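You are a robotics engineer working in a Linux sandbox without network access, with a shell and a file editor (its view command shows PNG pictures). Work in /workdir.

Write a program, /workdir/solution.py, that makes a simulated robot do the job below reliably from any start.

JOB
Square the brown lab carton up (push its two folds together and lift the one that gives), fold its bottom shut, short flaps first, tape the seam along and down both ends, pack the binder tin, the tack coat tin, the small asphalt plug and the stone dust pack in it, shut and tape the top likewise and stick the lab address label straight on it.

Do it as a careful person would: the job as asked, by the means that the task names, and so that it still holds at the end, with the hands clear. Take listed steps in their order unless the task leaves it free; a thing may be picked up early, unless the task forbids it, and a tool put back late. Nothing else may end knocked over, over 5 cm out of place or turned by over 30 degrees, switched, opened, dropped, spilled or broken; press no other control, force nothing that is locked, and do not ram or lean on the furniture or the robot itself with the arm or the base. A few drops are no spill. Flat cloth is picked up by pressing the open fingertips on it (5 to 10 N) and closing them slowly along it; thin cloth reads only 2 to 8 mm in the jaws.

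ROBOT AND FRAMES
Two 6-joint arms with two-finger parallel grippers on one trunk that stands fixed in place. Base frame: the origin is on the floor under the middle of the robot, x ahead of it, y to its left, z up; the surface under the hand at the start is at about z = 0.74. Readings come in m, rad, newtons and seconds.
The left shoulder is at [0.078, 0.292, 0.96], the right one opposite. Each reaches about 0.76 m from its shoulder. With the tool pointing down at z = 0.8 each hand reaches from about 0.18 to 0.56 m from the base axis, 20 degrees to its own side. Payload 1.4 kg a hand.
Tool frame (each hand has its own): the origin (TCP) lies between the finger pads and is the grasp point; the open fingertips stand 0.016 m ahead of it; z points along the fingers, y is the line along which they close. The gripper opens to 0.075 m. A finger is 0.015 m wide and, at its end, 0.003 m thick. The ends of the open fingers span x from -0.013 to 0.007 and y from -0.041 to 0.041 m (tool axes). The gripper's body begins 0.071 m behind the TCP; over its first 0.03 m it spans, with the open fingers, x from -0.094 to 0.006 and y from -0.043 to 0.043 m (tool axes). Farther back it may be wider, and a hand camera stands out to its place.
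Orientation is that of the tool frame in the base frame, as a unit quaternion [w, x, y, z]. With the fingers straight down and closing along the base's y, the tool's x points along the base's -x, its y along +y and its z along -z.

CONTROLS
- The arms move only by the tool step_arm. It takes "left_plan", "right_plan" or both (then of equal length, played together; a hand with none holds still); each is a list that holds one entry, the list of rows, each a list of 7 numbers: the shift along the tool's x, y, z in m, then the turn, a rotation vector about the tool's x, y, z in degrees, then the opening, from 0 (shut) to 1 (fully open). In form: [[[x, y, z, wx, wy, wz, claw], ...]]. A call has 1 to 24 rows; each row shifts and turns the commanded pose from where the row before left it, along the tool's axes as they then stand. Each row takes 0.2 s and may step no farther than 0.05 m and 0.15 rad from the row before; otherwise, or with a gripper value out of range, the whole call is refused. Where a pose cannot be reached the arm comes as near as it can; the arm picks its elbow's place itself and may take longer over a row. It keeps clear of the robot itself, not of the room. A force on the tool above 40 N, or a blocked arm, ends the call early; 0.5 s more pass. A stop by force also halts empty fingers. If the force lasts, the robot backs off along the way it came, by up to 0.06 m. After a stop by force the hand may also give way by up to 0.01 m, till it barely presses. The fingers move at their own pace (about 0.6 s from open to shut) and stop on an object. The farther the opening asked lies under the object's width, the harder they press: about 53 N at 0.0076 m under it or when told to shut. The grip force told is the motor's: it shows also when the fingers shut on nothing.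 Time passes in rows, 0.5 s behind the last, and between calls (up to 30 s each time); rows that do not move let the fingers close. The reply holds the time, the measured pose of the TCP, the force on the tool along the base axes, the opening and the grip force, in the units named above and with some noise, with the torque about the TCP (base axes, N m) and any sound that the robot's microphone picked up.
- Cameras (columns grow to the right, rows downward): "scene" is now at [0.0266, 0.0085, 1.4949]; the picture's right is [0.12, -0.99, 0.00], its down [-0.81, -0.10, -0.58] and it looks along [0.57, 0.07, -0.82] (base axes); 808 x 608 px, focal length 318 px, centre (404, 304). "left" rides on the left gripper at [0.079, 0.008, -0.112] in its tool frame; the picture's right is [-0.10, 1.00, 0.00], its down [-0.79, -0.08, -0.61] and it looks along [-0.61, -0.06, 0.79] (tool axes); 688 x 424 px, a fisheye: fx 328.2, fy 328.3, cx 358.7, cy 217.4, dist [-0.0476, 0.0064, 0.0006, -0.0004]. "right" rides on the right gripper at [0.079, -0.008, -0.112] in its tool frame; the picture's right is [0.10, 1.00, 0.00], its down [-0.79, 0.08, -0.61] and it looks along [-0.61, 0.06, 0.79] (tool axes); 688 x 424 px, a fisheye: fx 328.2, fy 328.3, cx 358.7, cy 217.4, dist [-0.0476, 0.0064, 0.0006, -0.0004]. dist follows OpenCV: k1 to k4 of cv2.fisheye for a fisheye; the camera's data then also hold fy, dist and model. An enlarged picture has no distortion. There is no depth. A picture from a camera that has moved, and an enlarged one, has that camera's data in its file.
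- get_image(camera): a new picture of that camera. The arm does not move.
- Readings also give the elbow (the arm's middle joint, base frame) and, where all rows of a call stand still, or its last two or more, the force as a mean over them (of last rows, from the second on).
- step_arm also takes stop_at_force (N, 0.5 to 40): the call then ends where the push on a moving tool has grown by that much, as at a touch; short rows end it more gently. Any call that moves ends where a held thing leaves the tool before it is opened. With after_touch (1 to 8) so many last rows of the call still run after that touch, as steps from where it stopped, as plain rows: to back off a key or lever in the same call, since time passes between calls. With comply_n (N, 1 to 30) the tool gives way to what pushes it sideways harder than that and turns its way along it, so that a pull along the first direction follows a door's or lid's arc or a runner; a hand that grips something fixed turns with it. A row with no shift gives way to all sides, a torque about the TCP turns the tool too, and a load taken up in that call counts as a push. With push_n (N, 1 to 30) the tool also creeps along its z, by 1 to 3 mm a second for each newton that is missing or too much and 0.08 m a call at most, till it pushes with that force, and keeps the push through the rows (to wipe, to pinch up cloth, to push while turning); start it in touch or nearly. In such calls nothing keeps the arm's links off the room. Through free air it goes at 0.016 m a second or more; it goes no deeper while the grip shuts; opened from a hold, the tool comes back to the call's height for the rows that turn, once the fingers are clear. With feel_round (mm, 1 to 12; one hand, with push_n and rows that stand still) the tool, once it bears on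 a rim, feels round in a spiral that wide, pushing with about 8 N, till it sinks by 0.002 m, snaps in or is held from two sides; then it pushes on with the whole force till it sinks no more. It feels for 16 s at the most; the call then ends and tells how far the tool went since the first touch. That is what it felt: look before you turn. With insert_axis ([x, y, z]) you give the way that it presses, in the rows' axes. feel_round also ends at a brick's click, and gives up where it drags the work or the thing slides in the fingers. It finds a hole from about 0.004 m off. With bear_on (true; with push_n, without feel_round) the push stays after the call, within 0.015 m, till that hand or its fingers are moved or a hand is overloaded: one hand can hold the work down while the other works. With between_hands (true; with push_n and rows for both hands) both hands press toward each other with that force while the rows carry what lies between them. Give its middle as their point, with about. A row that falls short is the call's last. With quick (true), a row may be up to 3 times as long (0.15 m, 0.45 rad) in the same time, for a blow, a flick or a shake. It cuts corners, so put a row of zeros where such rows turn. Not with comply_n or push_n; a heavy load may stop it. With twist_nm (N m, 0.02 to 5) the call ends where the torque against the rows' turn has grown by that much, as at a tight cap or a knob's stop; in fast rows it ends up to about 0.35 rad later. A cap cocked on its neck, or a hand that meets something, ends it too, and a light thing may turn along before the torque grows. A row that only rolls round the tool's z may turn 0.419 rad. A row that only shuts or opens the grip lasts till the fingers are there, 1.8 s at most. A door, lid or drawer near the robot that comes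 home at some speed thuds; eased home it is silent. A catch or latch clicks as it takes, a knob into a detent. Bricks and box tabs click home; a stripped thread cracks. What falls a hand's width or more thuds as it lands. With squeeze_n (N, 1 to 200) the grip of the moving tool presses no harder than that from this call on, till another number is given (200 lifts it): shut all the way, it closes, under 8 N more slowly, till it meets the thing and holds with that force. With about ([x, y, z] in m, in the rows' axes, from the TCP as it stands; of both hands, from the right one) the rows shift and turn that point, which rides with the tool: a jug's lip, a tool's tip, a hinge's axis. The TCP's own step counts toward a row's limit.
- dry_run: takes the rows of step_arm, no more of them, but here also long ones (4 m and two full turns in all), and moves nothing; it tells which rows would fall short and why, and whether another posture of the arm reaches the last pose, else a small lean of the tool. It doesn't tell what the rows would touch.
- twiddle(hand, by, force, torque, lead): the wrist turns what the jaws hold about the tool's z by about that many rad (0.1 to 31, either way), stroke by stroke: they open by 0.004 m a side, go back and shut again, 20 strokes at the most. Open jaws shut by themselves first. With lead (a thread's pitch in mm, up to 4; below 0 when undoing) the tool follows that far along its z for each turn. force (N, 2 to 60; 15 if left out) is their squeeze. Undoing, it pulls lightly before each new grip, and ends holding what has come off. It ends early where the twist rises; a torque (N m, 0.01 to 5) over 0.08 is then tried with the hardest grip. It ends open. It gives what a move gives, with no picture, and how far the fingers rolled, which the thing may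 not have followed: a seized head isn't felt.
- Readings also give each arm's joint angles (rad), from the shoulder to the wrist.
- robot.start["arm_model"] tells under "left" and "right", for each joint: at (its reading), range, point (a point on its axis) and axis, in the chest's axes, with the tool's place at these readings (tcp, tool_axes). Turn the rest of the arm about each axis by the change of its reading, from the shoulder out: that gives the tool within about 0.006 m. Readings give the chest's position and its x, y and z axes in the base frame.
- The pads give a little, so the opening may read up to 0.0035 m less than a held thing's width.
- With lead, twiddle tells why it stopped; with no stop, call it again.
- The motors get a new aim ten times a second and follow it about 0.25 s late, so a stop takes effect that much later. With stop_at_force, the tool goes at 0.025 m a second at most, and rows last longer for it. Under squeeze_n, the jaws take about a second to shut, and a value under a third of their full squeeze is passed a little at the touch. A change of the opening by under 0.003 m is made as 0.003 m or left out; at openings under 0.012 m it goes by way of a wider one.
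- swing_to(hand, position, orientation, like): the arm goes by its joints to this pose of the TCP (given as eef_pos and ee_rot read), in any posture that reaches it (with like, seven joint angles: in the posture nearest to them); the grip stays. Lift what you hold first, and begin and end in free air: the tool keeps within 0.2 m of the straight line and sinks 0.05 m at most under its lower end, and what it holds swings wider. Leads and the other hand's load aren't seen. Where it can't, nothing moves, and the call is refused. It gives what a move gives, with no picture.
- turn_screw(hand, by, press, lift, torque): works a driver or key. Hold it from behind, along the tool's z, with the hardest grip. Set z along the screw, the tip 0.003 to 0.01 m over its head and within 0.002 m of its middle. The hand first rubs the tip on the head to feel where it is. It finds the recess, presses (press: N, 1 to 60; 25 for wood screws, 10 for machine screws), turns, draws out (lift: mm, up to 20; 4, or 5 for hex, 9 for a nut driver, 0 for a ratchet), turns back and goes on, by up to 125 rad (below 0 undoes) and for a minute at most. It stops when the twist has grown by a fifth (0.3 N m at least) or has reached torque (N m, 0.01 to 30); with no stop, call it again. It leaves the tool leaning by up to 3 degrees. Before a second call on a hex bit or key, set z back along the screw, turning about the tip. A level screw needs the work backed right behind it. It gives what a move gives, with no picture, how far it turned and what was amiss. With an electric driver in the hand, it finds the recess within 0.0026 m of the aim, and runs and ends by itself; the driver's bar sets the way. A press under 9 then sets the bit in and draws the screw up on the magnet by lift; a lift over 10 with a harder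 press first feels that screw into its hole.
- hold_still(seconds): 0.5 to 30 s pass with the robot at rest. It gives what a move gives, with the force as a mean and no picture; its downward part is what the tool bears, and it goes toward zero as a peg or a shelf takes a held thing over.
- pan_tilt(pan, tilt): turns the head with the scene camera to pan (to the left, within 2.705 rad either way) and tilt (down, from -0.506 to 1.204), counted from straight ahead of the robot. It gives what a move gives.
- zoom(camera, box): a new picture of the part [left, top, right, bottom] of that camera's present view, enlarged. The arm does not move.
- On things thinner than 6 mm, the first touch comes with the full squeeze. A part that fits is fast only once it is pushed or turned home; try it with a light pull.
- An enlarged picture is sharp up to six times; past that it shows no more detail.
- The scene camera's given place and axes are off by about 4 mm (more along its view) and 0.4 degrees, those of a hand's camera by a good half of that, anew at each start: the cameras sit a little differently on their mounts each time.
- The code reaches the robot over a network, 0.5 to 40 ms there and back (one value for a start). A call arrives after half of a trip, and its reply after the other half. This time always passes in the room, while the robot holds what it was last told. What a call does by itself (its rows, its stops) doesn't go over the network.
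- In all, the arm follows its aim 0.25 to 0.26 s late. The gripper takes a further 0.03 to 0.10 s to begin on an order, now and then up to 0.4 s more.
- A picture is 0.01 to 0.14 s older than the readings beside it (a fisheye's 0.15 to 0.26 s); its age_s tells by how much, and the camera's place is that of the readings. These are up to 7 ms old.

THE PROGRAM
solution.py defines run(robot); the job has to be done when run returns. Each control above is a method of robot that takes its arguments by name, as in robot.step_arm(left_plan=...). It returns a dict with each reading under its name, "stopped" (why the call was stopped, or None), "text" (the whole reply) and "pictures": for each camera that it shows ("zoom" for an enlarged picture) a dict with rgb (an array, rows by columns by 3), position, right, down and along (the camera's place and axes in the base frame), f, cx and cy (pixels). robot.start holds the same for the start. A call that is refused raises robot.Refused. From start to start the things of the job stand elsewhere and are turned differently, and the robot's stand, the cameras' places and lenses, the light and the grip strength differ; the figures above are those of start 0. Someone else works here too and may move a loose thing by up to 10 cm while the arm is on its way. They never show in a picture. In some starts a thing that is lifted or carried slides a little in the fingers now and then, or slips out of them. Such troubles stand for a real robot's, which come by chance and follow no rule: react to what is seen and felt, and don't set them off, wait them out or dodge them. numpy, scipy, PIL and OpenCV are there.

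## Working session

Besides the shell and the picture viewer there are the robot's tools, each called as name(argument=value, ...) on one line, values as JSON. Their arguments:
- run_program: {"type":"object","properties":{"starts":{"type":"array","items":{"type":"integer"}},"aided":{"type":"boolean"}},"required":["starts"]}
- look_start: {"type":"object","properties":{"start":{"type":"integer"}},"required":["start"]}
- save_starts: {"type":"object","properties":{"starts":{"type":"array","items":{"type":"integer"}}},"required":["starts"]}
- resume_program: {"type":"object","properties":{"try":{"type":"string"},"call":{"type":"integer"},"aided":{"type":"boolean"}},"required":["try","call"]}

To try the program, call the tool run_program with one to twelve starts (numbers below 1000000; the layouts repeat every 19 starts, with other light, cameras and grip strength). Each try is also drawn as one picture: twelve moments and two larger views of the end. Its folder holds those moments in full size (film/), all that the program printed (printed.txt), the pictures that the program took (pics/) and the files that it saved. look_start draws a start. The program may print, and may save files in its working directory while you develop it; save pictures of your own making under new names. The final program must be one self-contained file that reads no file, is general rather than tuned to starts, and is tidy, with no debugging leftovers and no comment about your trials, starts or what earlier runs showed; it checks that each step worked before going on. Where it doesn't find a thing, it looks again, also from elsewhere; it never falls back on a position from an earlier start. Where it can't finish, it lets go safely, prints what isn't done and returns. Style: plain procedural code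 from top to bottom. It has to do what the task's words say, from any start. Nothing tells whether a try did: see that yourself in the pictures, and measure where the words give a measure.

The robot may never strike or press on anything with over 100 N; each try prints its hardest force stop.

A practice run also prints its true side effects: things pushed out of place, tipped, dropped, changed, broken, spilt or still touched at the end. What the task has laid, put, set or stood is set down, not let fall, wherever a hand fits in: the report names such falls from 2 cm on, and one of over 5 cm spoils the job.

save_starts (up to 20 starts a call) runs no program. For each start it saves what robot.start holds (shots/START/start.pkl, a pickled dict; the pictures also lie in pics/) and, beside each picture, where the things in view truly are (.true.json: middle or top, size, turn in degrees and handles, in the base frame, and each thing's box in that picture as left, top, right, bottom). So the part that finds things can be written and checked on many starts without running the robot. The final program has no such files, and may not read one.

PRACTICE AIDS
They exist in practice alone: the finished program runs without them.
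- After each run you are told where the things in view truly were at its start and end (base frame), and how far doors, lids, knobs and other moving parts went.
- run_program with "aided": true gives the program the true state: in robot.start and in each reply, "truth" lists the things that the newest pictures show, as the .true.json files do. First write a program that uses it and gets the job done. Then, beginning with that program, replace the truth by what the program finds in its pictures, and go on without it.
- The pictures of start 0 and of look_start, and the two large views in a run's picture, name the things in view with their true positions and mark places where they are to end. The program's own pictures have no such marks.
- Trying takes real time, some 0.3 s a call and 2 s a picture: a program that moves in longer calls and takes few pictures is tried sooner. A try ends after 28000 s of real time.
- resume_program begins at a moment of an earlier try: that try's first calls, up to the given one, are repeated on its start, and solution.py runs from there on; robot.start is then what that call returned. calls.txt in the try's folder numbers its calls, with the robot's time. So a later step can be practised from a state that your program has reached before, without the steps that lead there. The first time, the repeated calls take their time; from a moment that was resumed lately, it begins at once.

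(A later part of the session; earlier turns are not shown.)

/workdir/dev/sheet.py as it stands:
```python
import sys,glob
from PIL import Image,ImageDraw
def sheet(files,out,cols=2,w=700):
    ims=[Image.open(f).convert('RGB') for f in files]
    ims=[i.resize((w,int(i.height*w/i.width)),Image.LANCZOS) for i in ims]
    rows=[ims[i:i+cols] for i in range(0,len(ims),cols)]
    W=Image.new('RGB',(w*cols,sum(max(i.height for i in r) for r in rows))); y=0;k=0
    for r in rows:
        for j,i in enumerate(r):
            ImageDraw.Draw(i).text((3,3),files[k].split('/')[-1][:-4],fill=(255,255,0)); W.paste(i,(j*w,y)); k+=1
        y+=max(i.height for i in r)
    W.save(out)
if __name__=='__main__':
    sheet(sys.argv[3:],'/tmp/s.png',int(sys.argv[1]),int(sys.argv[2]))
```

```bash
cd /workdir && R=runs/088_start145; cut -c1-300 $R/log.txt; python3 dev/sheet.py 5 320 $R/z0*.png $R/tail_bottom_left.png $R/tail_bottom_right.png
```

```text
218 380 == step 12 tape its bottom cpu 1
221 385   seen scene gun err [1.7 5.3] 0.0 share 0.98 vis 0.49
223 385   carton on flaps [ 0.387 -0.122] -88.7 fold 90.0 share 0.92 err [1.8 0.2] -0.7 wall 88 bot -,89,-,53 top -,-,-,-
223 385   choose put the carton (0.41 -0.15 -90) 80
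223 385   choose carry the carton [(0.41 -0.15 -90) [0 0]] 19
226 394     tape_s 1769  l tip [0.384 0.007 0.875] off [  2.  34. -28.] F [-4. 10. -1.] w 0.075 r tip [ 0.388 -0.251  0.871] off [  4. -18. -11.] F [-1. -8.  0.] w 0.075 | [ 0.385 -0.122  0.876] -87.7 wall 89 bot 91,88,53,53 top 1,0,1,- 
228 395     tape_s 1769  l tip [ 0.41  -0.022  0.888] off [  6.  37. -28.] F [-5. 12. -2.] w 0.075 r tip [ 0.408 -0.279  0.883] off [  4. -20. -11.] F [-2. -7.  1.] w 0.075 | [ 0.409 -0.15   0.89 ] -89.0 wall 89 bot 91,88,53,53 top 1,0,1,- 
230 396     tape_s 1769  l tip [ 0.411 -0.022  0.879] off [  7.  36. -25.] F [2. 9. 2.] w 0.075 r tip [ 0.409 -0.28   0.873] off [  5. -21.  -9.] F [-2. -9. -0.] w 0.075 | [ 0.41  -0.151  0.88 ] -89.0 wall 89 bot 91,88,53,53 top 1,0,-,- 
232 399     tape_s 1769  l tip [0.412 0.013 0.868] off [ 2. -0. -3.] F [ 3. -1. -1.] w 0.075 r tip [ 0.409 -0.312  0.873] off [-2.  1.  2.] F [-3.  2.  1.] w 0.075 | [ 0.408 -0.15   0.876] -89.3 wall 89 bot 90,88,53,53 top 1,0,-,- 
235 404   seen scene tack coat tin None share 0.91 vis 0.38
236 404   carton on flaps [ 0.413 -0.147] -92.5 fold 90.0 share 0.93 err [5.5 2.5] -3.6 wall 89 bot -,88,-,53 top -,0,-,-
236 404   choose put the carton (0.41 -0.15 -90) 80
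239 409   seen right gun err [-2.2  3.7] 0.0 share 0.52 vis 0.37
241 411     tape_s 1770  r tip [ 0.193 -0.625  0.779] off [-1.  0.  3.] F [1. 0. 2.] w 0.051 | [ 0.408 -0.15   0.876] -88.9 wall 89 bot -,88,-,- top -,0,-,- 
243 412     tape_s 1770  r tip [ 0.193 -0.625  0.758] off [-1.  0.  2.] F [-1.  2.  2.] w 0.051 | [ 0.408 -0.15   0.876] -88.9 wall 89 bot -,-,-,- top -,0,-,- 
245 413     tape_s 1770  r tip [ 0.194 -0.623  0.754] off [-2.  2.  1.] F [-1.  2.  2.] w 0.051 | [ 0.408 -0.15   0.876] -88.9 wall 89 bot -,-,-,- top -,0,-,- 
247 414     tape_s 1770  r tip [ 0.194 -0.625  0.755] off [-2.  2. -0.] F [ 3. -6. -2.] w 0.051 | [ 0.408 -0.15   0.876] -88.9 wall 89 bot -,-,-,- top -,0,-,- 
249 415     tape_s 1770  r tip [ 0.195 -0.626  0.755] off [-2.  1. -1.] F [0. 1. 0.] w 0.022 | [ 0.408 -0.15   0.876] -88.9 wall 89 bot -,-,-,- top -,0,-,- 
251 417   regauge [-0.    0.    0.57] 0.99
253 418     tape_s 1772  r tip [ 0.194 -0.621  0.795] off [-0.  4. -1.] F [-2.  6. -5.] w 0.022 gun [ 0.239 -0.588  0.81 ] y20.0 t0 | [ 0.408 -0.15   0.876] -88.9 wall 89 bot -,-,-,- top -,0,-,- 
253 418   choose hold the long flaps [[ 0.417 -0.067  0.943] z[-0.03 -0.64 -0.77]] 205
256 425     tape_s 1773  l tip [ 0.417 -0.076  0.967] off [1. 1. 1.] F [ 2. -0.  2.] w 0.075 | [ 0.408 -0.15   0.876] -89.3 wall 89 bot 90,88,53,57 top 1,0,1,- 
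258 428     tape_s 1773  l tip [ 0.407 -0.069  0.941] off [  9. -21.  36.] F [ 7. -5. 11.] w 0.075 | [ 0.408 -0.15   0.876] -88.9 wall 89 bot 90,89,78,73 top 1,-,1,1 
260 429     tape_s 1773  l tip [ 0.407 -0.067  0.928] off [ 20. -32.  57.] F [ 1. -3. 14.] w 0.075 | [ 0.408 -0.15   0.876] -88.9 wall 89 bot 90,90,90,86 top 1,-,-,1 
262 431     tape_s 1773  l tip [ 0.408 -0.067  0.926] off [ 24. -36.  73.] F [ 2. -2. 18.] w 0.074 | [ 0.409 -0.15   0.876] -88.9 wall 89 bot 90,90,90,88 top 1,-,-,0 
263 431   carton on flaps [ 0.412 -0.145] -89.9 fold 90.0 share 0.96 err [2.8 5.4] -1.0 wall 89 bot 90,90,90,88 top 1,-,-,0
263 431   choose tape the left wall [98 0 -0.012 -20] 29
263 431   choose tape the seam 0.02 105
265 436   regauge [ 0.001  0.    -0.57 ] 0.93
267 439     tape_s 1808  r tip [ 0.423 -0.338  1.07 ] off [  2. -24.  12.] F [ 2. -7. -3.] w 0.022 gun [ 0.417 -0.354  1.023] y27.0 t100 | [ 0.409 -0.15   0.876] -88.9 wall 89 bot 90,90,90,88 top 1,-,-,-0 
269 444     tape_s 1809  r tip [ 0.422 -0.323  1.148] off [-0. -0.  4.] F [-1.  2. -8.] w 0.022 gun [ 0.418 -0.334  1.101] y36.0 t101 | [ 0.41  -0.15   0.876] -88.9 wall 89 bot 90,90,90,88 top 1,-,-,-0 
271 445     tape_s 1810  r tip [ 0.424 -0.313  1.147] off [ 1. -1.  3.] F [-1. -3. -3.] w 0.022 gun [ 0.418 -0.326  1.101] y29.0 t100 | [ 0.41  -0.15   0.876] -88.9 wall 89 bot 90,90,90,88 top 1,-,-,-0 
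273 450     tape_s 1811  r tip [ 0.419 -0.313  1.121] off [12.  0. 73.] F [-2. -1.  1.] w 0.022 gun [ 0.41  -0.327  1.078] y36.0 t96 | [ 0.412 -0.15   0.876] -88.9 wall 89 bot 90,90,90,90 top 1,-,-,-2 rip
275 454     tape_s 1812  r tip [ 0.422 -0.219  1.122] off [17. -0. 82.] F [-0. -2.  4.] w 0.022 gun [ 0.412 -0.234  1.079] y28.0 t97 | [ 0.412 -0.15   0.876] -88.9 wall 89 bot 90,90,90,90 top 1,-,-,-2 riprip
277 457     tape_s 1816  l tip [ 0.415 -0.027  0.985] off [-1.  1. -5.] F [-0.  0. -3.] w 0.075 | [ 0.412 -0.15   0.876] -89.3 wall 89 bot 90,90,90,90 top 1,-,-,-2 riprip
281 467     tape_s 1818  r tip [ 0.423 -0.018  1.118] off [ 2. -7. 30.] F [-1. -4. -0.] w 0.022 gun [ 0.414 -0.061  1.087] y-76.0 t97 | [ 0.408 -0.15   0.876] -89.0 wall 89 bot 90,90,90,77 top 1,-,-,-2 eard: ripripsnap
284 473     tape_s 1819  r tip [0.426 0.15  0.995] off [ 4. -3. 22.] F [-2. -8.  2.] w 0.022 gun [0.415 0.095 1.01 ] y-83.0 t92 | [ 0.408 -0.15   0.876] -89.3 wall 89 bot 90,90,90,77 top 1,-,-,- eard: ripripsnap
286 477     tape_s 1820  r tip [0.425 0.201 0.941] off [ 3. -1.  8.] F [ -4. -16.  -1.] w 0.022 gun [0.415 0.148 0.963] y-83.0 t91 | [ 0.408 -0.158  0.876] -88.9 wall 89 bot 90,-,79,77 top 1,-,-,- eard: ripripsnap
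288 478     tape_s 1821  r tip [0.426 0.209 0.937] off [ 4. -2.  9.] F [ -5. -15.  -2.] w 0.022 gun [0.416 0.158 0.964] y-83.0 t90 | [ 0.408 -0.158  0.876] -88.9 wall 89 bot 90,-,79,77 top 1,-,-,- eard: ripripsnap
291 485     tape_s 1823  l tip [ 0.4   -0.135  0.923] off [ 28. -47.  65.] F [ 3. -4. 10.] w 0.000 | [ 0.408 -0.157  0.876] -89.3 wall 89 bot 90,90,79,90 top 1,-,-,1 eard: ripripsnap
293 487     tape_s 1824  r tip [0.426 0.207 0.918] off [ 3.  1. 12.] F [ 0.  0. -3.] w 0.022 gun [0.414 0.155 0.945] y-83.0 t90 | [ 0.408 -0.157  0.876] -89.3 wall 89 bot 90,90,79,90 top -,-,-,1 eard: ripripsnap
295 490     tape_s 1825  r tip [0.427 0.178 0.905] off [-1. 16.  6.] F [ 2. 10. -6.] w 0.022 gun [0.411 0.131 0.932] y-86.0 t90 | [ 0.408 -0.157  0.876] -89.3 wall 89 bot 90,90,79,90 top -,-,-,1 eard: ripsnaprip
297 492     tape_s 1826  r tip [0.427 0.178 0.88 ] off [-1. 17. 11.] F [-2. -1. -1.] w 0.022 gun [0.411 0.131 0.909] y-86.0 t90 | [ 0.408 -0.157  0.876] -89.3 wall 89 bot 90,90,79,90 top -,-,-,1 eard: ripsnaprip
299 494     tape_s 1827  r tip [0.426 0.219 0.884] off [ 4.  0. 10.] F [ 1.  2. -4.] w 0.022 gun [0.416 0.167 0.911] y-83.0 t90 | [ 0.408 -0.157  0.876] -89.3 wall 89 bot 90,90,79,90 top -,-,-,1 eard: ripsnaprip
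301 497     tape_s 1828  l tip [ 0.401 -0.142  0.96 ] off [ 1.  3. -1.] F [-5.  5. -3.] w 0.000 | [ 0.401 -0.147  0.876] -89.2 wall 89 bot 90,89,79,79 top -,-,-,1 eard: ripsnaprip
306 513     tape_s 1830  r tip [0.424 0.069 1.182] off [2. 0. 1.] F [ 3. 10. -2.] w 0.022 gun [0.412 0.036 1.142] y-68.0 t98 | [ 0.401 -0.147  0.876] -88.9 wall 89 bot 90,89,79,79 top 1,-,-,- ard: snapripsnap
308 516     tape_s 1831  r tip [ 0.423 -0.278  1.191] off [ 0. -1.  8.] F [ 0.  0. -5.] w 0.022 gun [ 0.417 -0.296  1.145] y1.0 t100 | [ 0.401 -0.147  0.876] -89.2 wall 89 bot 90,89,79,79 top 1,0,-,- ard: snapripsnap
309 516   regauge [0.001 0.    0.63 ] 0.91
313 525     tape_s 1835  r tip [ 0.195 -0.626  0.775] off [-1. -1.  7.] F [-0.  1. -1.] w 0.022 gun [ 0.242 -0.591  0.784] y21.0 t6 | [ 0.401 -0.147  0.876] -88.9 wall 89 bot -,89,-,- top -,0,-,- ard: snapripsnap
315 526     tape_s 1835  r tip [ 0.199 -0.624  0.771] off [ 2. -1. 10.] F [-1.  2. -1.] w 0.022 gun [ 0.245 -0.591  0.781] y21.0 t5 | [ 0.401 -0.147  0.876] -88.9 wall 89 bot -,-,-,- top -,0,-,- ard: snapripsnap
317 526     tape_s 1835  r tip [ 0.2   -0.624  0.77 ] off [ 6. -1. 12.] F [-2.  5.  0.] w 0.022 gun [ 0.248 -0.591  0.781] y21.0 t5 | [ 0.401 -0.147  0.876] -88.9 wall 89 bot -,-,-,- top -,0,-,- ard: snapripsnap
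319 527     tape_s 1835  r tip [ 0.2   -0.625  0.769] off [11. -1. 13.] F [-1.  3. -0.] w 0.022 gun [ 0.248 -0.591  0.78 ] y21.0 t5 | [ 0.401 -0.147  0.876] -88.9 wall 89 bot -,-,-,- top -,0,-,- ard: snapripsnap
321 528     tape_s 1835  r tip [ 0.198 -0.625  0.768] off [13. -2. 13.] F [-1.  7.  2.] w 0.022 gun [ 0.248 -0.591  0.779] y21.0 t4 | [ 0.401 -0.147  0.876] -88.9 wall 89 bot -,-,-,- top -,0,-,- ard: snapripsnap
323 529     tape_s 1835  r tip [ 0.2   -0.626  0.755] off [14. -3. 16.] F [-1. -0.  1.] w 0.022 gun [ 0.247 -0.592  0.771] y21.0 t1 | [ 0.401 -0.147  0.876] -88.9 wall 89 bot -,-,-,- top -,0,-,- ard: snapripsnap
325 530     tape_s 1835  r tip [ 0.199 -0.626  0.754] off [14. -3. 14.] F [ 1. -2.  6.] w 0.022 | [ 0.401 -0.147  0.876] -88.9 wall 89 bot -,-,-,- top -,0,-,- ard: snapripsnap
327 532     tape_s 1835  r tip [ 0.184 -0.627  0.748] off [-0. -4.  8.] F [-0.  0.  2.] w 0.050 | [ 0.401 -0.147  0.876] -88.9 wall 89 bot -,-,-,- top -,0,-,- ard: snapripsnap
329 533     tape_s 1835  r tip [ 0.185 -0.618  0.807] off [-2.  5. -2.] F [-2.  0. -4.] w 0.050 | [ 0.401 -0.147  0.876] -88.9 wall 89 bot -,-,-,- top -,0,-,- ard: snapripsnap
331 537   carton on flaps [ 0.406 -0.148] -90.0 fold 90.0 share 0.96 err [ 5.6 -1.1] -1.1 wall 89 bot -,89,-,79 top -,0,-,-
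338 553 == end
339 553 (array([ 0.401, -0.147,  0.876]), np.float64(-89.247410288153), 'wall 89 bot 90,89,79,79 top 1,0,-,1')
```

View /tmp/s.png

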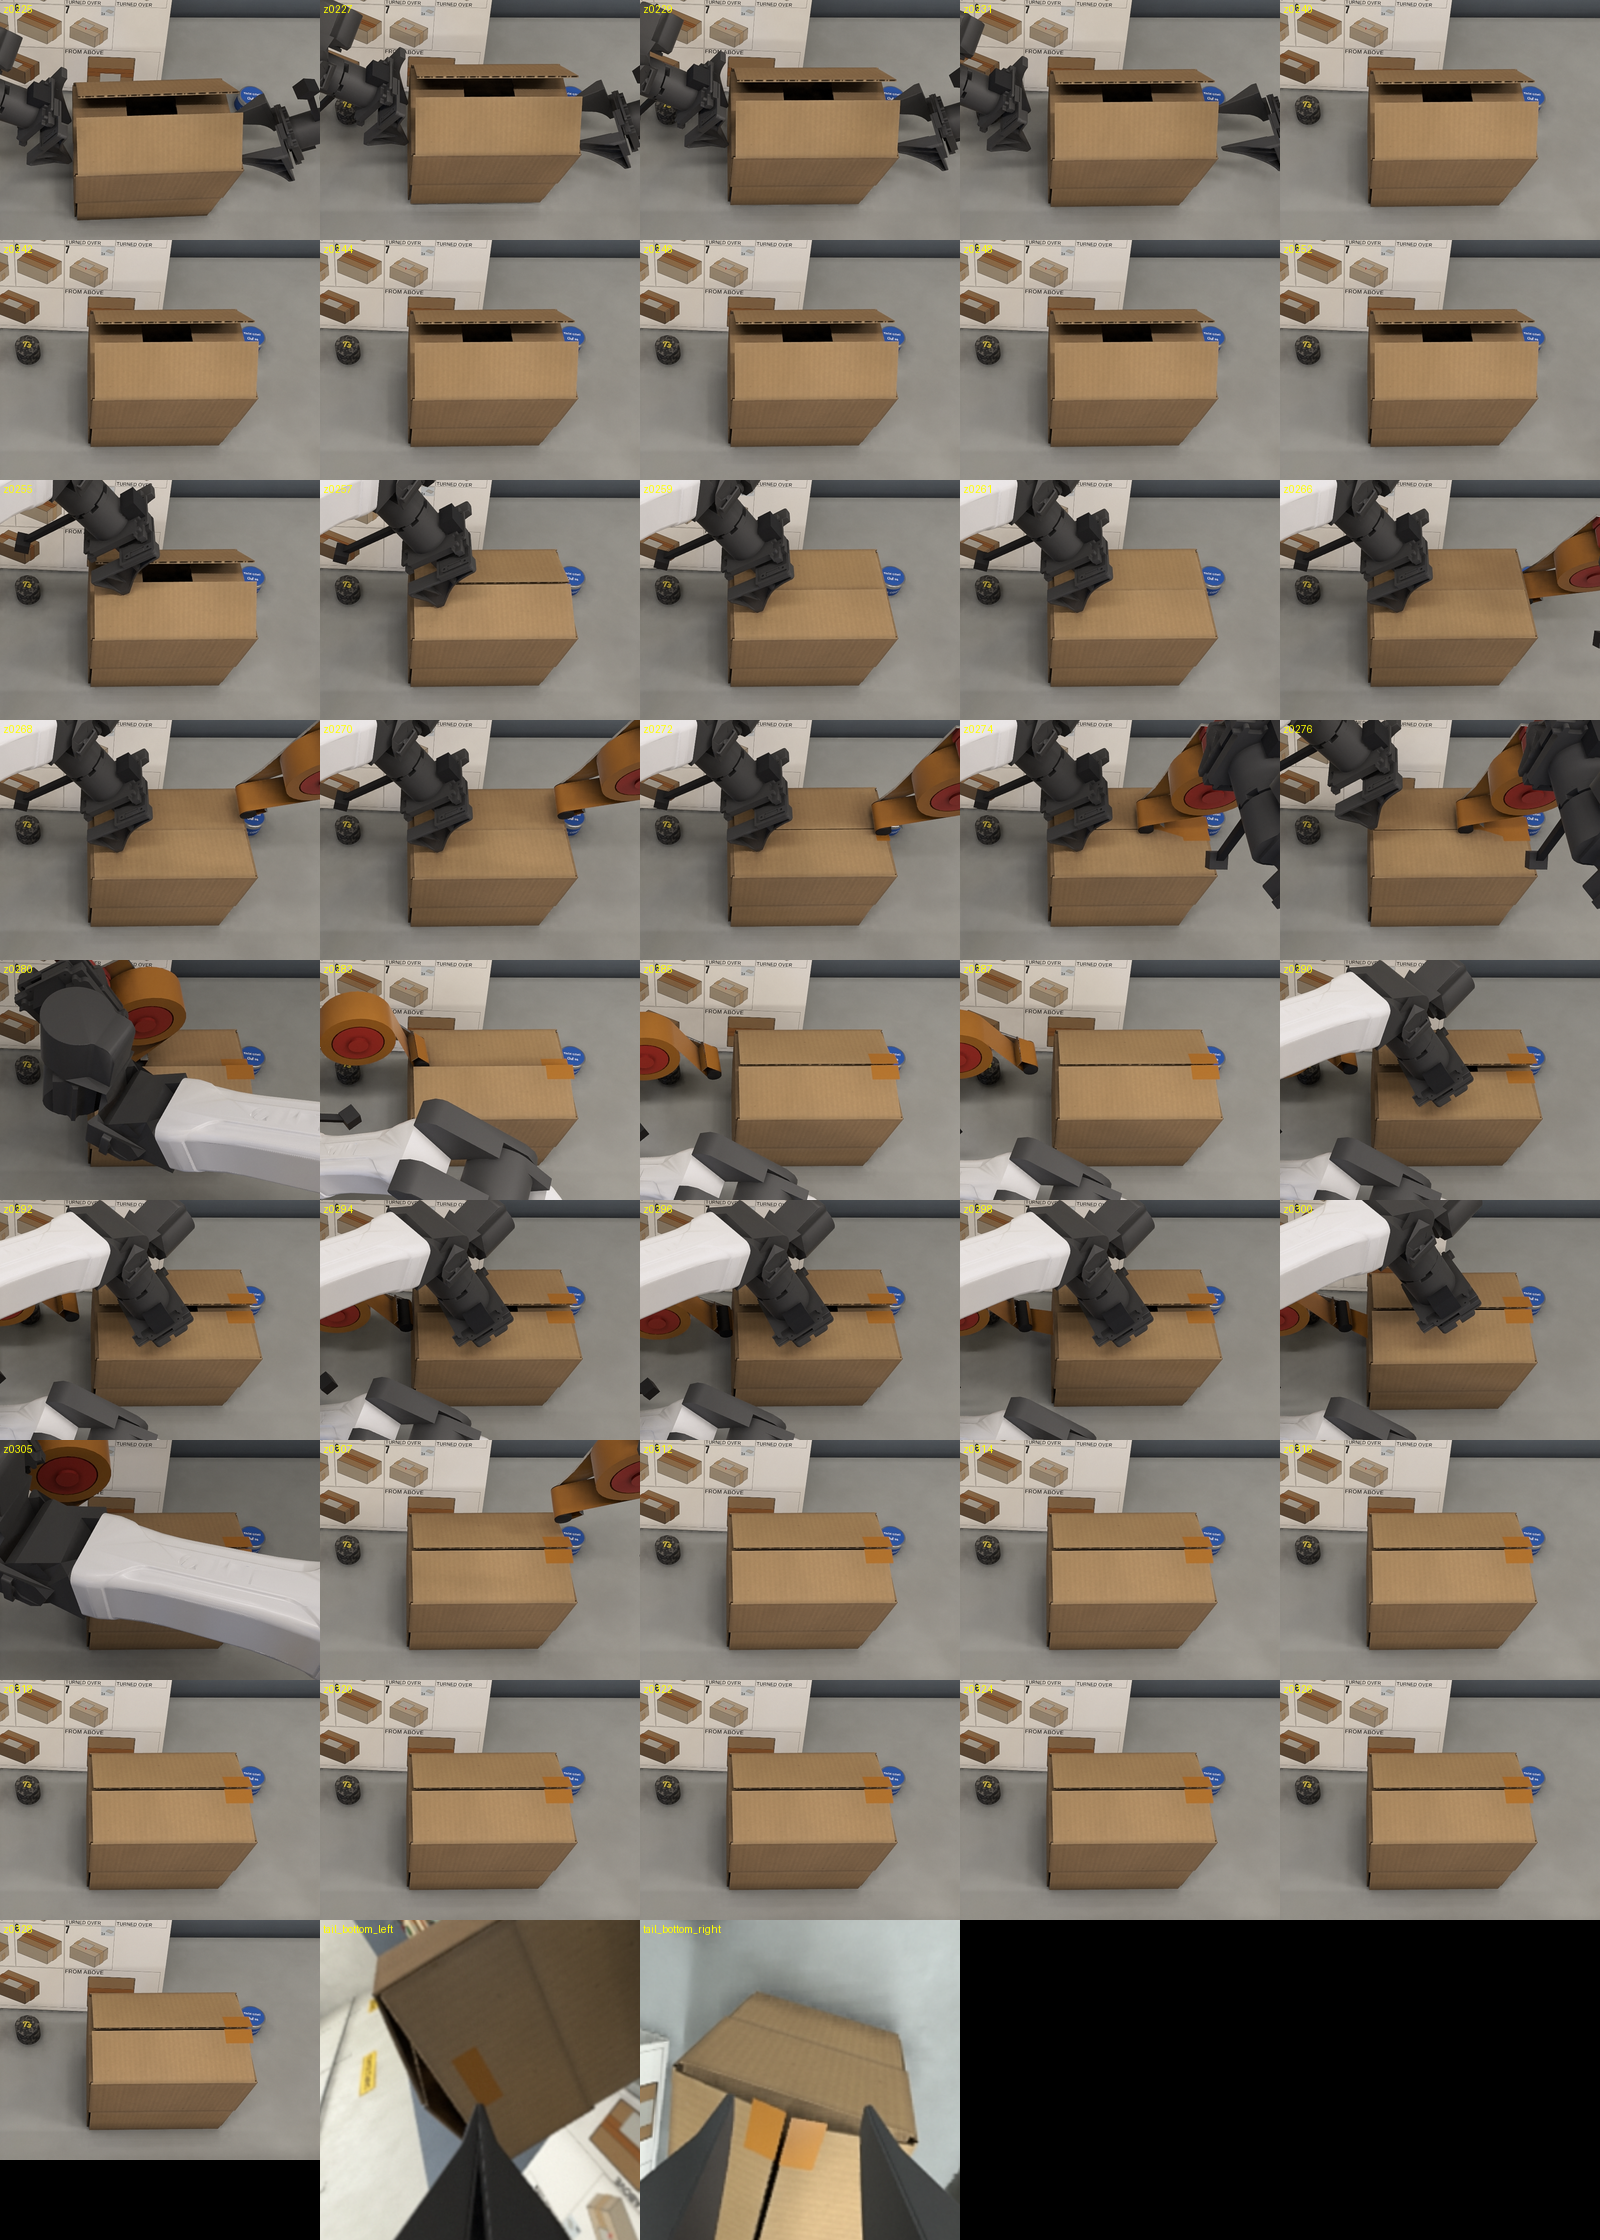

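```bash
cd /workdir && grep -l "tape_s" runs/*/log.txt; for f in $(grep -l "tape_s" runs/08[0-5]*/log.txt); do echo $f; grep -E "tape_s.* gun .* t(8|9|10)[0-9]|regauge" $f | sed -E 's/\| .* top [^ ]* //' | cut -c1-170 | head -24; done
```

```text
runs/081_start47/log.txt
runs/083_start100/log.txt
runs/083_start104/log.txt
runs/083_start109/log.txt
runs/083_start96/log.txt
runs/084_start100/log.txt
runs/084_start110/log.txt
runs/084_start114/log.txt
runs/084_start120/log.txt
runs/084_start125/log.txt
runs/086_start141/log.txt
runs/086_start143/log.txt
runs/086_start148/log.txt
runs/088_start145/log.txt
runs/081_start47/log.txt
254 420   regauge [ 0.001  0.    -1.02 ] 0.99
271 442   regauge [ 0.004  0.    -2.64 ] 0.97
273 445     tape_s 1735  r tip [ 0.414 -0.309  1.067] off [  3. -23.  11.] F [-2. -3. -3.] w 0.022 gun [ 0.397 -0.322  1.015] y52.0 t94 
275 450     tape_s 1736  r tip [ 0.413 -0.295  1.145] off [-0.  0.  5.] F [ 1. -1. -2.] w 0.022 gun [ 0.398 -0.303  1.093] y57.0 t95 rip
277 451     tape_s 1737  r tip [ 0.413 -0.284  1.146] off [-0. -0.  6.] F [ 0. -2. -6.] w 0.022 gun [ 0.397 -0.294  1.091] y52.0 t94 rip
279 455     tape_s 1738  r tip [ 0.41  -0.285  1.125] off [13.  2. 80.] F [-2.  0.  2.] w 0.022 gun [ 0.392 -0.294  1.078] y63.0 t93 riprip
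281 459     tape_s 1739  r tip [ 0.409 -0.189  1.127] off [15.  4. 86.] F [ 0. -3.  5.] w 0.022 gun [ 0.392 -0.198  1.077] y62.0 t93 : ripriprip, rip
287 473     tape_s 1745  r tip [0.404 0.009 1.125] off [ 0. -7. 37.] F [-2. -5.  2.] w 0.022 gun [ 0.388 -0.032  1.087] y-82.0 t93 , ripriprip, rip
290 479     tape_s 1746  r tip [0.4   0.176 0.996] off [ 0. -1. 23.] F [ 2.  7. -1.] w 0.022 gun [0.387 0.119 1.006] y-87.0 t91 : riprip, riprip
292 482     tape_s 1747  r tip [0.399 0.221 0.985] off [ 0. -1.  9.] F [ -3. -12.  -3.] w 0.022 gun [0.385 0.163 0.989] y-87.0 t92 : rip, ripriprip
294 483     tape_s 1748  r tip [0.4   0.227 0.98 ] off [ 2. -1.  8.] F [ -3. -12.  -2.] w 0.022 gun [0.386 0.171 0.99 ] y-87.0 t91 : rip, ripriprip
357 572   regauge [0.004 0.    0.78 ] 0.99
374 593   regauge [0.005 0.    0.84 ] 0.99
376 596     tape_s 1735  r tip [ 0.41  -0.306  1.063] off [  5. -24.  10.] F [ 0. -6. -2.] w 0.022 gun [ 0.392 -0.318  1.012] y52.0 t94 rip
378 601     tape_s 1736  r tip [ 0.408 -0.291  1.142] off [ 1. -1.  5.] F [-2.  1. -7.] w 0.022 gun [ 0.392 -0.299  1.09 ] y56.0 t95 riprip, rip
380 602     tape_s 1737  r tip [ 0.408 -0.28   1.142] off [ 1. -0.  5.] F [-1. -1. -5.] w 0.022 gun [ 0.391 -0.29   1.091] y50.0 t94 riprip, rip
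382 607     tape_s 1738  r tip [ 0.405 -0.28   1.122] off [15.  3. 82.] F [-1. -1.  3.] w 0.022 gun [ 0.386 -0.29   1.078] y62.0 t93 : riprip, riprip
384 611     tape_s 1739  r tip [ 0.402 -0.185  1.122] off [16.  5. 84.] F [-0. -4.  3.] w 0.022 gun [ 0.384 -0.194  1.077] y61.0 t93 riprip, rip, rip
390 624     tape_s 1745  r tip [0.396 0.011 1.121] off [ 2. -6. 37.] F [-2. -4.  4.] w 0.022 gun [ 0.38  -0.029  1.087] y-82.0 t93 : rip, rip, riprip, rip
393 630     tape_s 1746  r tip [0.392 0.175 0.994] off [ 3. -2. 22.] F [-0.  0.  2.] w 0.022 gun [0.378 0.121 1.005] y-86.0 t91 , riprip, riprip
395 633     tape_s 1747  r tip [0.39  0.222 0.984] off [ 3. -0.  8.] F [ -3. -15.  -2.] w 0.022 gun [0.377 0.168 0.989] y-86.0 t92 : rip, ripriprip
397 634     tape_s 1748  r tip [0.39  0.228 0.981] off [ 3. -0. 10.] F [ 0. -1. -3.] w 0.022 gun [0.376 0.175 0.991] y-87.0 t91 : rip, ripriprip
runs/083_start100/log.txt
279 480   regauge [-0.    0.   -0.18] 0.99
308 510   regauge [0.   0.   0.09] 1.00
345 555   regauge [-0.001  0.    -0.06 ] 1.00
388 604   regauge [ 0.    0.   -0.18] 0.99
runs/083_start104/log.txt
233 386   regauge [ 0.004  0.    -1.47 ] 0.99
248 407   regauge [ 0.004  0.    -2.46 ] 0.98
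250 410     tape_s 1744  r tip [ 0.418 -0.35   1.064] off [  4. -22.  15.] F [ 1. -5. -4.] w 0.022 gun [ 0.402 -0.364  1.014] y57.0 t94 rip
252 415     tape_s 1745  r tip [ 0.418 -0.34   1.14 ] off [ 3. -2.  4.] F [-0. -0. -8.] w 0.022 gun [ 0.403 -0.351  1.089] y58.0 t95 riprip
254 416     tape_s 1746  r tip [ 0.419 -0.329  1.143] off [ 3. -2.  5.] F [ 0. -1. -6.] w 0.022 gun [ 0.403 -0.341  1.093] y50.0 t94 riprip
256 421     tape_s 1747  r tip [ 0.414 -0.329  1.123] off [13. -3. 79.] F [-2.  0.  7.] w 0.022 gun [ 0.398 -0.341  1.077] y66.0 t92 ripriprip
258 425     tape_s 1748  r tip [ 0.417 -0.235  1.121] off [18. -2. 88.] F [-1. -2.  4.] w 0.022 gun [ 0.399 -0.247  1.077] y59.0 t93 : ripriprip, rip
264 438     tape_s 1754  r tip [ 0.422 -0.038  1.121] off [ 4. -7. 37.] F [2. 2. 4.] w 0.022 gun [ 0.403 -0.078  1.087] y-84.0 t93 : rip, riprip, rip, rip
267 444     tape_s 1755  r tip [0.426 0.127 0.994] off [ 5. -4. 20.] F [-1. -4.  2.] w 0.022 gun [0.406 0.073 1.006] y-89.0 t91 rip, rip, riprip
269 447     tape_s 1756  r tip [0.427 0.174 0.987] off [ 5. -2.  9.] F [-2. -5. -2.] w 0.022 gun [0.407 0.12  0.992] y-89.0 t92 , rip, ripriprip
271 448     tape_s 1757  r tip [0.428 0.181 0.979] off [ 6. -2.  7.] F [ 2.  6. -8.] w 0.022 gun [0.407 0.128 0.989] y-89.0 t91 , rip, ripriprip
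341 535   regauge [0.004 0.    1.89 ] 0.99
356 556   regauge [0.004 0.    0.45 ] 1.00
358 559     tape_s 1744  r tip [ 0.416 -0.351  1.064] off [  1. -20.  16.] F [ 2. -7. -4.] w 0.022 gun [ 0.4   -0.367  1.012] y51.0 t94 
360 564     tape_s 1745  r tip [ 0.416 -0.339  1.143] off [-1.  2.  7.] F [ 0. -0. -5.] w 0.022 gun [ 0.401 -0.35   1.09 ] y55.0 t95 rip, rip
362 565     tape_s 1746  r tip [ 0.417 -0.329  1.144] off [-0.  1.  6.] F [ 0. -2. -6.] w 0.022 gun [ 0.401 -0.342  1.092] y43.0 t95 rip, rip
364 569     tape_s 1747  r tip [ 0.412 -0.329  1.126] off [10.  0. 81.] F [-1. -1.  7.] w 0.022 gun [ 0.396 -0.341  1.078] y56.0 t93 rip, riprip
366 573     tape_s 1748  r tip [ 0.415 -0.235  1.122] off [16.  1. 89.] F [-1. -4.  1.] w 0.022 gun [ 0.397 -0.247  1.078] y53.0 t93 , ripriprip, rip
372 587     tape_s 1754  r tip [ 0.417 -0.037  1.121] off [-0. -3. 38.] F [-2. -7.  2.] w 0.022 gun [ 0.399 -0.079  1.087] y-82.0 t94 : rip, riprip, rip, rip
375 593     tape_s 1755  r tip [0.419 0.125 0.99 ] off [ 0. -3. 16.] F [ -4. -11.   3.] w 0.022 gun [0.4   0.069 1.003] y-88.0 t91 rip, rip, riprip
377 596     tape_s 1756  r tip [0.419 0.173 0.981] off [-0. -0.  4.] F [-1. -4. -3.] w 0.022 gun [0.4   0.116 0.987] y-87.0 t91 , rip, ripriprip
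379 597     tape_s 1757  r tip [0.42  0.18  0.974] off [ 1. -0.  2.] F [-1. -5. -2.] w 0.022 gun [0.401 0.124 0.986] y-88.0 t91 , rip, ripriprip
runs/083_start109/log.txt
244 392   regauge [-0.    0.   -0.18] 0.99
258 411   regauge [ 0.001  0.    -0.57 ] 0.96
260 414     tape_s 1744  r tip [ 0.417 -0.35   1.066] off [  3. -23.  10.] F [ 0. -5. -4.] w 0.022 gun [ 0.406 -0.365  1.014] y43.0 t96 
262 419     tape_s 1745  r tip [ 0.416 -0.338  1.145] off [-0. -1.  2.] F [-2.  0. -8.] w 0.022 gun [ 0.406 -0.349  1.094] y45.0 t97 
264 420     tape_s 1746  r tip [ 0.417 -0.326  1.146] off [ 1. -0.  0.] F [ 3. -3. -3.] w 0.022 gun [ 0.406 -0.34   1.095] y36.0 t97 
266 425     tape_s 1747  r tip [ 0.414 -0.326  1.125] off [13. -1. 74.] F [-0.  0.  6.] w 0.022 gun [ 0.401 -0.339  1.078] y50.0 t94 rip
268 429     tape_s 1748  r tip [ 0.416 -0.233  1.125] off [18. -1. 84.] F [-0. -2.  4.] w 0.022 gun [ 0.402 -0.247  1.079] y34.0 t95 riprip, rip
274 442     tape_s 1754  r tip [ 0.42  -0.032  1.121] off [ 3. -8. 31.] F [-3. -7.  1.] w 0.022 gun [ 0.406 -0.075  1.087] y-80.0 t95 rip, riprip, rip
277 448     tape_s 1755  r tip [0.422 0.137 0.992] off [ 3. -3. 17.] F [-3. -8.  3.] w 0.022 gun [0.408 0.079 1.006] y-86.0 t91 rip, riprip, rip
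279 452     tape_s 1756  r tip [0.422 0.182 0.982] off [ 2. -3.  4.] F [-1. -1. -0.] w 0.022 gun [0.408 0.123 0.991] y-86.0 t92 , riprip, riprip
281 453     tape_s 1757  r tip [0.423 0.189 0.977] off [ 4. -2.  5.] F [-1. -5. -4.] w 0.022 gun [0.409 0.13  0.991] y-86.0 t92 , riprip, riprip
286 462     tape_s 1760  r tip [0.422 0.185 0.958] off [ 2. -2.  7.] F [ 3.  9. -5.] w 0.022 gun [0.407 0.126 0.97 ] y-86.0 t92 , riprip, riprip
288 465     tape_s 1761  r tip [0.419 0.167 0.949] off [-5. 24.  8.] F [ 1.  8. -4.] w 0.022 gun [0.402 0.113 0.964] y-87.0 t92 : rip, ripriprip
290 467     tape_s 1762  r tip [0.419 0.168 0.923] off [-5. 26. 11.] F [ 0.  8. -3.] w 0.022 gun [0.402 0.114 0.939] y-87.0 t91 ripriprip
292 469     tape_s 1763  r tip [0.422 0.197 0.924] off [ 2. -2.  5.] F [-2. -5. -2.] w 0.022 gun [0.408 0.138 0.937] y-87.0 t92 ripriprip
298 483     tape_s 1766  r tip [0.419 0.058 1.179] off [ 0.  3. -3.] F [-1. -0. -7.] w 0.022 gun [0.402 0.023 1.129] y-77.0 t95 eard: ripripsnap
300 486     tape_s 1767  r tip [ 0.418 -0.293  1.191] off [ 1. -2.  8.] F [ 2.  1. -3.] w 0.022 gun [ 0.407 -0.311  1.135] y-1.0 t97 eard: ripripsnap
301 486   regauge [-0.004  0.     2.07 ] 0.99
runs/083_start96/log.txt
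237 398   regauge [0.001 0.    0.06 ] 0.98
251 417   regauge [0.005 0.    0.51 ] 0.98
253 420     tape_s 1744  r tip [ 0.411 -0.349  1.068] off [  3. -25.  16.] F [ 2. -3. -0.] w 0.022 gun [ 0.394 -0.361  1.02 ] y48.0 t94 rip
255 425     tape_s 1745  r tip [ 0.411 -0.334  1.142] off [ 1. -0.  4.] F [-0. -1. -7.] w 0.022 gun [ 0.393 -0.342  1.094] y62.0 t94 riprip, rip
257 426     tape_s 1746  r tip [ 0.411 -0.324  1.144] off [ 1. -1.  5.] F [-0. -1. -6.] w 0.022 gun [ 0.393 -0.333  1.096] y57.0 t93 riprip, rip
259 431     tape_s 1747  r tip [ 0.409 -0.324  1.121] off [15. -0. 76.] F [-2.  1.  3.] w 0.022 gun [ 0.388 -0.333  1.077] y84.0 t90 : riprip, riprip
261 434     tape_s 1748  r tip [ 0.413 -0.231  1.122] off [18. -0. 85.] F [-1. -2.  5.] w 0.022 gun [ 0.392 -0.241  1.078] y69.0 t91 , ripriprip, rip
267 448     tape_s 1754  r tip [ 0.421 -0.034  1.119] off [ 1. -9. 33.] F [-2. -5.  1.] w 0.022 gun [ 0.401 -0.072  1.086] y-89.0 t92 : rip, riprip, rip, rip
270 454     tape_s 1755  r tip [0.429 0.132 0.993] off [ 2. -5. 19.] F [ -3. -11.   3.] w 0.022 gun [0.41  0.082 1.005] y-92.0 t91 : rip, rip, riprip, rip
272 457     tape_s 1756  r tip [0.43  0.177 0.985] off [ 2. -4.  8.] F [-1. -5. -4.] w 0.022 gun [0.411 0.126 0.991] y-92.0 t92 , riprip, riprip
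274 458     tape_s 1757  r tip [0.43  0.184 0.98 ] off [ 2. -3.  8.] F [ -4. -12.  -2.] w 0.022 gun [0.412 0.134 0.992] y-92.0 t91 , riprip, riprip
279 466     tape_s 1760  r tip [0.429 0.181 0.962] off [ 1. -1. 11.] F [-1. -1. -4.] w 0.022 gun [0.41  0.131 0.973] y-92.0 t91 , riprip, riprip
281 469     tape_s 1761  r tip [0.428 0.159 0.948] off [-3. 20.  6.] F [ 3. 12. -6.] w 0.022 gun [0.405 0.112 0.962] y-94.0 t92 : rip, ripriprip
283 471     tape_s 1762  r tip [0.427 0.16  0.926] off [-4. 21. 14.] F [-1.  6. -3.] w 0.022 gun [0.404 0.113 0.942] y-94.0 t92 ripriprip
285 474     tape_s 1763  r tip [0.429 0.192 0.927] off [ 1. -3.  9.] F [ -5. -16.   0.] w 0.022 gun [0.411 0.14  0.939] y-93.0 t92 ripriprip
291 487     tape_s 1766  r tip [0.422 0.055 1.176] off [-1.  0.  1.] F [ 3.  9. -3.] w 0.022 gun [0.4   0.028 1.135] y-88.0 t92 eard: ripripsnap
293 490     tape_s 1767  r tip [ 0.411 -0.29   1.187] off [-0. -1.  9.] F [2. 2. 0.] w 0.022 gun [ 0.393 -0.301  1.14 ] y-5.0 t93 eard: ripripsnap
294 490   regauge [0.   0.   0.36] 0.97
runs/084_start100/log.txt
246 421   regauge [-0.    0.    0.93] 0.99
255 440   regauge [0.006 0.    4.32 ] 0.99
281 517   regauge [0.001 0.    1.86 ] 0.99
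runs/084_start110/log.txt
runs/084_start114/log.txt
253 423   regauge [-0.  0.  0.] 0.99
263 444   regauge [0.005 0.    0.39 ] 0.99
289 521   regauge [ 0.    0.   -1.05] 0.99
772 1109   regauge [ 0.    0.   -0.84] 0.99
782 1129   regauge [ 0.004  0.    -1.38 ] 0.97
826 1221   regauge [ 0.    0.   -1.11] 0.99
836 1242   regauge [0.   0.   1.86] 0.95
882 1336   regauge [ 0.    0.   -2.25] 0.99
913 1377   regauge [ 0.005  0.    -3.93 ] 1.00
922 1396   regauge [ 0.004  0.    -3.39 ] 0.99
runs/084_start120/log.txt
233 361   regauge [ 0.    0.   -0.27] 0.98
242 380   regauge [0.004 0.    0.09 ] 0.97
286 471   regauge [-0.   0.  -1.2] 0.99
295 490   regauge [ 0.004  0.    -1.59 ] 0.97
339 582   regauge [0.001 0.    0.36 ] 0.99
348 601   regauge [0.004 0.    0.48 ] 0.97
393 693   regauge [0.002 0.    1.41 ] 0.99
402 712   regauge [0.004 0.    1.5  ] 0.96
runs/084_start125/log.txt
232 399   regauge [-0.    0.   -1.47] 0.99
241 418   regauge [ 0.006  0.    -2.46 ] 0.95
286 510   regauge [0. 0. 0.] 1.00
295 529   regauge [ 0.004  0.    -3.   ] 0.94
344 623   regauge [0.001 0.    0.03 ] 0.99
353 643   regauge [0.004 0.    1.59 ] 0.95
399 735   regauge [0.001 0.    0.21 ] 0.99
408 755   regauge [ 0.004  0.    -2.64 ] 0.96
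434 832   regauge [0.002 0.    2.25 ] 0.96
```

```bash
cd /workdir && cat src/20_shapes.py | sed -n 1,134p; grep -h regauge runs/086*/log.txt | awk '{printf "%s ", $0; if (NR%3==0) print ""}' | sed 's/regauge//g' | cut -c1-200
```

```text
# ---------------------------------------------------------------- shapes of the things

ITEMS = {"binder tin": ("red", (0.0275, 0.0275, 0.018)),
         "tack coat tin": ("blue", (0.0275, 0.0275, 0.018)),
         "small asphalt plug": ("dark", (0.0255, 0.0255, 0.019)),
         "stone dust pack": ("green", (0.0375, 0.025, 0.017))}
PACK = "stone dust pack"
POSTER = np.array([0.42, 0.3])
POSTER_LEAN = 30.0
LABEL = np.array([0.114, 0.076])
LABEL_Z = 0.815
GUN_Z = 0.769
GUN_HUB = np.array([0.036, 0.009, 0.0])
GUN_ROLLER = np.array([0.142, -0.0505, 0.0])
LONG, SHORT, WALL, FLAP, BOARD = 0.25, 0.17, 0.101, 0.086, 0.004
FLAT = 2.0  # the angle between the walls of the carton as it comes


def part(centre, R, half, round_=False):
    """A box, or a cylinder about its third axis."""
    return SimpleNamespace(centre=np.asarray(centre, float), R=R, half=np.asarray(half, float), round=round_)


def placed(parts, p, R):
    return [part(p + R @ a.centre, R @ a.R, a.half, a.round) for a in parts]


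BOX_CORNERS = np.array(list(product((-1, 1), repeat=3)), float)
RIM_POINTS = np.array([[cos(a), sin(a), z] for a in range(0, 360, 15) for z in (-1, 1)])


def corners(a):
    return a.centre + ((RIM_POINTS if a.round else BOX_CORNERS) * a.half) @ a.R.T


def stacked(parts):
    return tuple(np.array([getattr(a, field) for a in parts]) for field in ("centre", "R", "half", "round"))


def gaps(stack, points):
    """From each point to the nearest of the stacked parts, below zero inside it."""
    centres, turns, halves, round_ = stack
    d = np.abs((points - centres[:, None]) @ turns)
    d[round_, :, 0], d[round_, :, 1] = np.hypot(d[round_, :, 0], d[round_, :, 1]), 0
    x, y, z = np.moveaxis(d - halves[:, None], -1, 0)
    deepest = np.maximum(np.maximum(x, y), z)
    return np.where(deepest < 0, deepest, np.sqrt(sum(np.maximum(a, 0) ** 2 for a in (x, y, z)))).min(0)


def skin(parts, spacing=0.02):
    """Points spread over the surfaces of parts."""
    points = []
    for a in parts:
        if a.round:
            points.append(np.vstack([corners(a), a.centre + a.R[:, 2] * a.half[2], a.centre - a.R[:, 2] * a.half[2]]))
        else:
            grid = np.array(list(product(*(np.linspace(-1, 1, int(2 * h / spacing) + 2) for h in a.half))))
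            points.append(a.centre + (grid[np.abs(grid).max(1) == 1] * a.half) @ a.R.T)
    return np.vstack(points)


GUN = [part(GUN_HUB, np.eye(3), (0.054, 0.054, 0.026), True),
       part((-0.092, -0.018, 0), np.eye(3), (0.063, 0.011, 0.016)),
       part(GUN_ROLLER, np.eye(3), (0.013, 0.013, 0.026), True),
       part((0.108, -0.022, 0), rot(Z, -40), (0.032, 0.01, 0.026)),
       part((-0.03, 0, -0.028), np.eye(3), (0.025, 0.033, 0.001))]


def carton_parts(centre, R, fold=90.0, upper=(0, 0, 0, 0), lower=(0, 0, 0, 0)):
    """Walls and flaps. R holds u, the way across and the way up the tube; the flaps' angles are
    those of the left, right, near and far one, 0 when open and 90 when shut."""
    slant = toward(fold)
    walls = ((-LONG / 2 * X, slant, SHORT, 1), (LONG / 2 * X, slant, SHORT, -1),
             (-SHORT / 2 * slant, X, LONG, -1), (SHORT / 2 * slant, X, LONG, 1))
    parts = []
    for k, (middle, along, length, sense) in enumerate(walls):
        out = sense * cross(Z, along)
        middle = middle + BOARD / 2 * out
        parts.append(part(middle, axes(along, Z), (length / 2, BOARD / 2, WALL / 2)))
        for up, angles in ((Z, upper), (-Z, lower)):
            way = cos(angles[k]) * up - sin(angles[k]) * out
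            hinge = middle + (WALL / 2 - BOARD * (length == SHORT)) * up
            parts.append(part(hinge + FLAP / 2 * way, axes(along, way), (length / 2 - 0.003, BOARD / 2, FLAP / 2)))
    return placed(parts, centre, R)


def carton_centre(thing):
    height = {"lying": BOARD + SHORT / 2 * sin(thing.fold), "on flaps": WALL / 2 + FLAP, "upright": WALL / 2 + 0.002}
    return level(thing.at, TABLE + height[thing.stance])


def shape(name, thing):
    """The parts of a thing that stands at thing.at, turned by thing.yaw."""
    R = rot(Z, thing.yaw)
    if name == "carton":
        R = R @ rot(X, 90) if thing.stance == "lying" else R
        return carton_parts(carton_centre(thing), R, thing.fold, thing.upper, thing.lower)
    if name == "gun":
        return placed(GUN, level(thing.at, GUN_Z), R)
    if name == "label":
        return [part(level(thing.at, LABEL_Z), R, (*LABEL / 2, 0.0005))]
    if name == "feeder":
        return [part(level(thing.at, TABLE + 0.0375), R, (0.059, 0.06, 0.0375))]
    if name == "poster":
        R = R @ rot(Y, thing.lean)
        return [part(level(thing.at, TABLE + 0.002) + POSTER[1] / 2 * R[:, 2], R, (0.0005, *POSTER / 2))]
    half = ITEMS[name][1]
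    return [part(level(thing.at, TABLE + half[2]), R, half, name != PACK)]


def changed(thing, **changes):
    return SimpleNamespace(**{**vars(thing), **changes})


def wedge(sense):
    """Points on one shut finger."""
    rows = [np.linspace([0.007 + 0.009 * s, sense * thick, 0.016 - 0.058 * s],
                        [-0.008 - 0.052 * s, sense * thick, 0.016 - 0.058 * s], 2 + int(3 * s))
            for s in np.linspace(0, 1, 5) for thick in (0, 0.003 + 0.023 * s)]
    return np.vstack(rows + [skin([part((-0.037, sense * 0.014, -0.054), np.eye(3), (0.055, 0.014, 0.008))], 0.03)])


FINGERS = (wedge(1), wedge(-1))
HAND_BLOCKS = [skin([part(centre, np.eye(3), half)], 0.03) for centre, half in (
    ((-0.038, 0, -0.068), (0.058, 0.045, 0.012)), ((-0.055, 0, -0.108), (0.045, 0.035, 0.028)),
    ((-0.043, 0, -0.168), (0.043, 0.042, 0.032)), ((0.085, 0, -0.12), (0.015, 0.02, 0.015)),
    ((0.035, 0, -0.12), (0.035, 0.005, 0.005)))]


def hand_blocks(width):
    """The hand as clouds of points in tool axes, each one convex."""
    return [FINGERS[0] + width / 2 * Y, FINGERS[1] - width / 2 * Y] + HAND_BLOCKS


256 444    [0.001 0.    1.38 ] 1.00 265 463    [0.005 0.    1.29 ] 0.99 291 542    [-0.004  0.     8.25 ] 0.99 
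562 1019    [0.   0.   1.41] 0.99 571 1038    [0.001 0.    4.17 ] 0.96 597 1118    [-0.003  0.     4.83 ] 0.97 
225 398    [-0.    0.    0.39] 0.99 234 418    [0.007 0.    1.95 ] 0.99 260 496    [0.   0.   0.18] 0.98 
559 1012    [-0.    0.    2.07] 0.99 569 1033    [0.005 0.    1.47 ] 0.98 594 1110    [0.003 0.    5.79 ] 0.99 
217 376    [ 0.    0.   -1.23] 0.98 226 396    [0.006 0.    1.29 ] 0.99 252 474    [ 0.   0.  -1.8] 1.00 
265 456    [ 0.    0.   -0.39] 0.99 274 476    [ 0.004  0.    -1.32 ] 0.96 300 554    [ 0.    0.   -0.39] 0.98 
605 1069    [-0.   0.   1.5] 0.99 614 1089    [0.004 0.    1.23 ] 0.95 662 1187    [0.   0.   0.36] 0.99 
672 1208    [0.004 0.    0.39 ] 0.96 697 1286    [ 0.    0.   -0.18] 0.98 244 420    [-0.002  0.     0.21 ] 0.99 
253 439    [ 0.004  0.    -2.64 ] 0.97 279 518    [0.001 0.    0.09 ] 0.95 601 1049    [0.003 0.    1.17 ] 0.99 
610 1069    [0.004 0.    0.18 ] 0.99 655 1163    [-0.001  0.    -1.62 ] 0.99 664 1183    [ 0.006  0.    -1.8  ] 0.97 
689 1260    [-0.  0.  6.] 0.99 242 417    [0.   0.   3.93] 0.98 251 436    [0.002 0.    3.42 ] 0.97 
277 516    [0.002 0.    6.15 ] 0.97 242 430    [-0.002  0.    -3.84 ] 0.99 251 450    [ 0.006  0.    -3.12 ] 0.99 
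277 529    [ 0.004  0.    -0.93 ] 0.99 215 373    [0.002 0.    4.2  ] 0.98 224 392    [0.009 0.    8.49 ] 0.99 
255 442    [0.003 0.    3.36 ] 0.97 264 461    [0.01 0.   9.  ] 0.99 289 540    [0.   0.   3.18] 0.98 
761 1301    [0.002 0.    2.7  ] 0.97 770 1321    [0.005 0.    1.08 ] 0.93 795 1399    [ 0.007  0.    12.27 ] 0.97 
253 436    [-0.    0.    0.21] 0.98 262 455    [ 0.004  0.    -1.14 ] 0.96 288 535    [-0.001  0.    -0.72 ] 0.98 
568 1020    [-0.    0.   -0.54] 0.99 577 1039    [ 0.003  0.    -2.61 ] 0.98 603 1118    [ 0.001  0.    -0.06 ] 0.99 
222 394    [-0.001  0.    -3.15 ] 0.98 231 413    [ 0.004  0.    -3.48 ] 0.97 257 492    [0.004 0.    2.04 ] 0.98 
684 1181    [-0.    0.   -1.65] 0.97 693 1200    [ 0.004  0.    -1.86 ] 0.98 718 1278    [ 0.    0.   -1.62] 0.99 
241 426    [0.001 0.    0.24 ] 0.99 250 446    [ 0.003  0.    -2.16 ] 0.95 276 525    [ 0.    0.   -0.09] 0.97 
574 1044    [-0.002  0.    -1.92 ] 0.99 584 1064    [ 0.004  0.    -2.25 ] 0.93 609 1142    [0.003 0.    1.32 ] 0.99 
```

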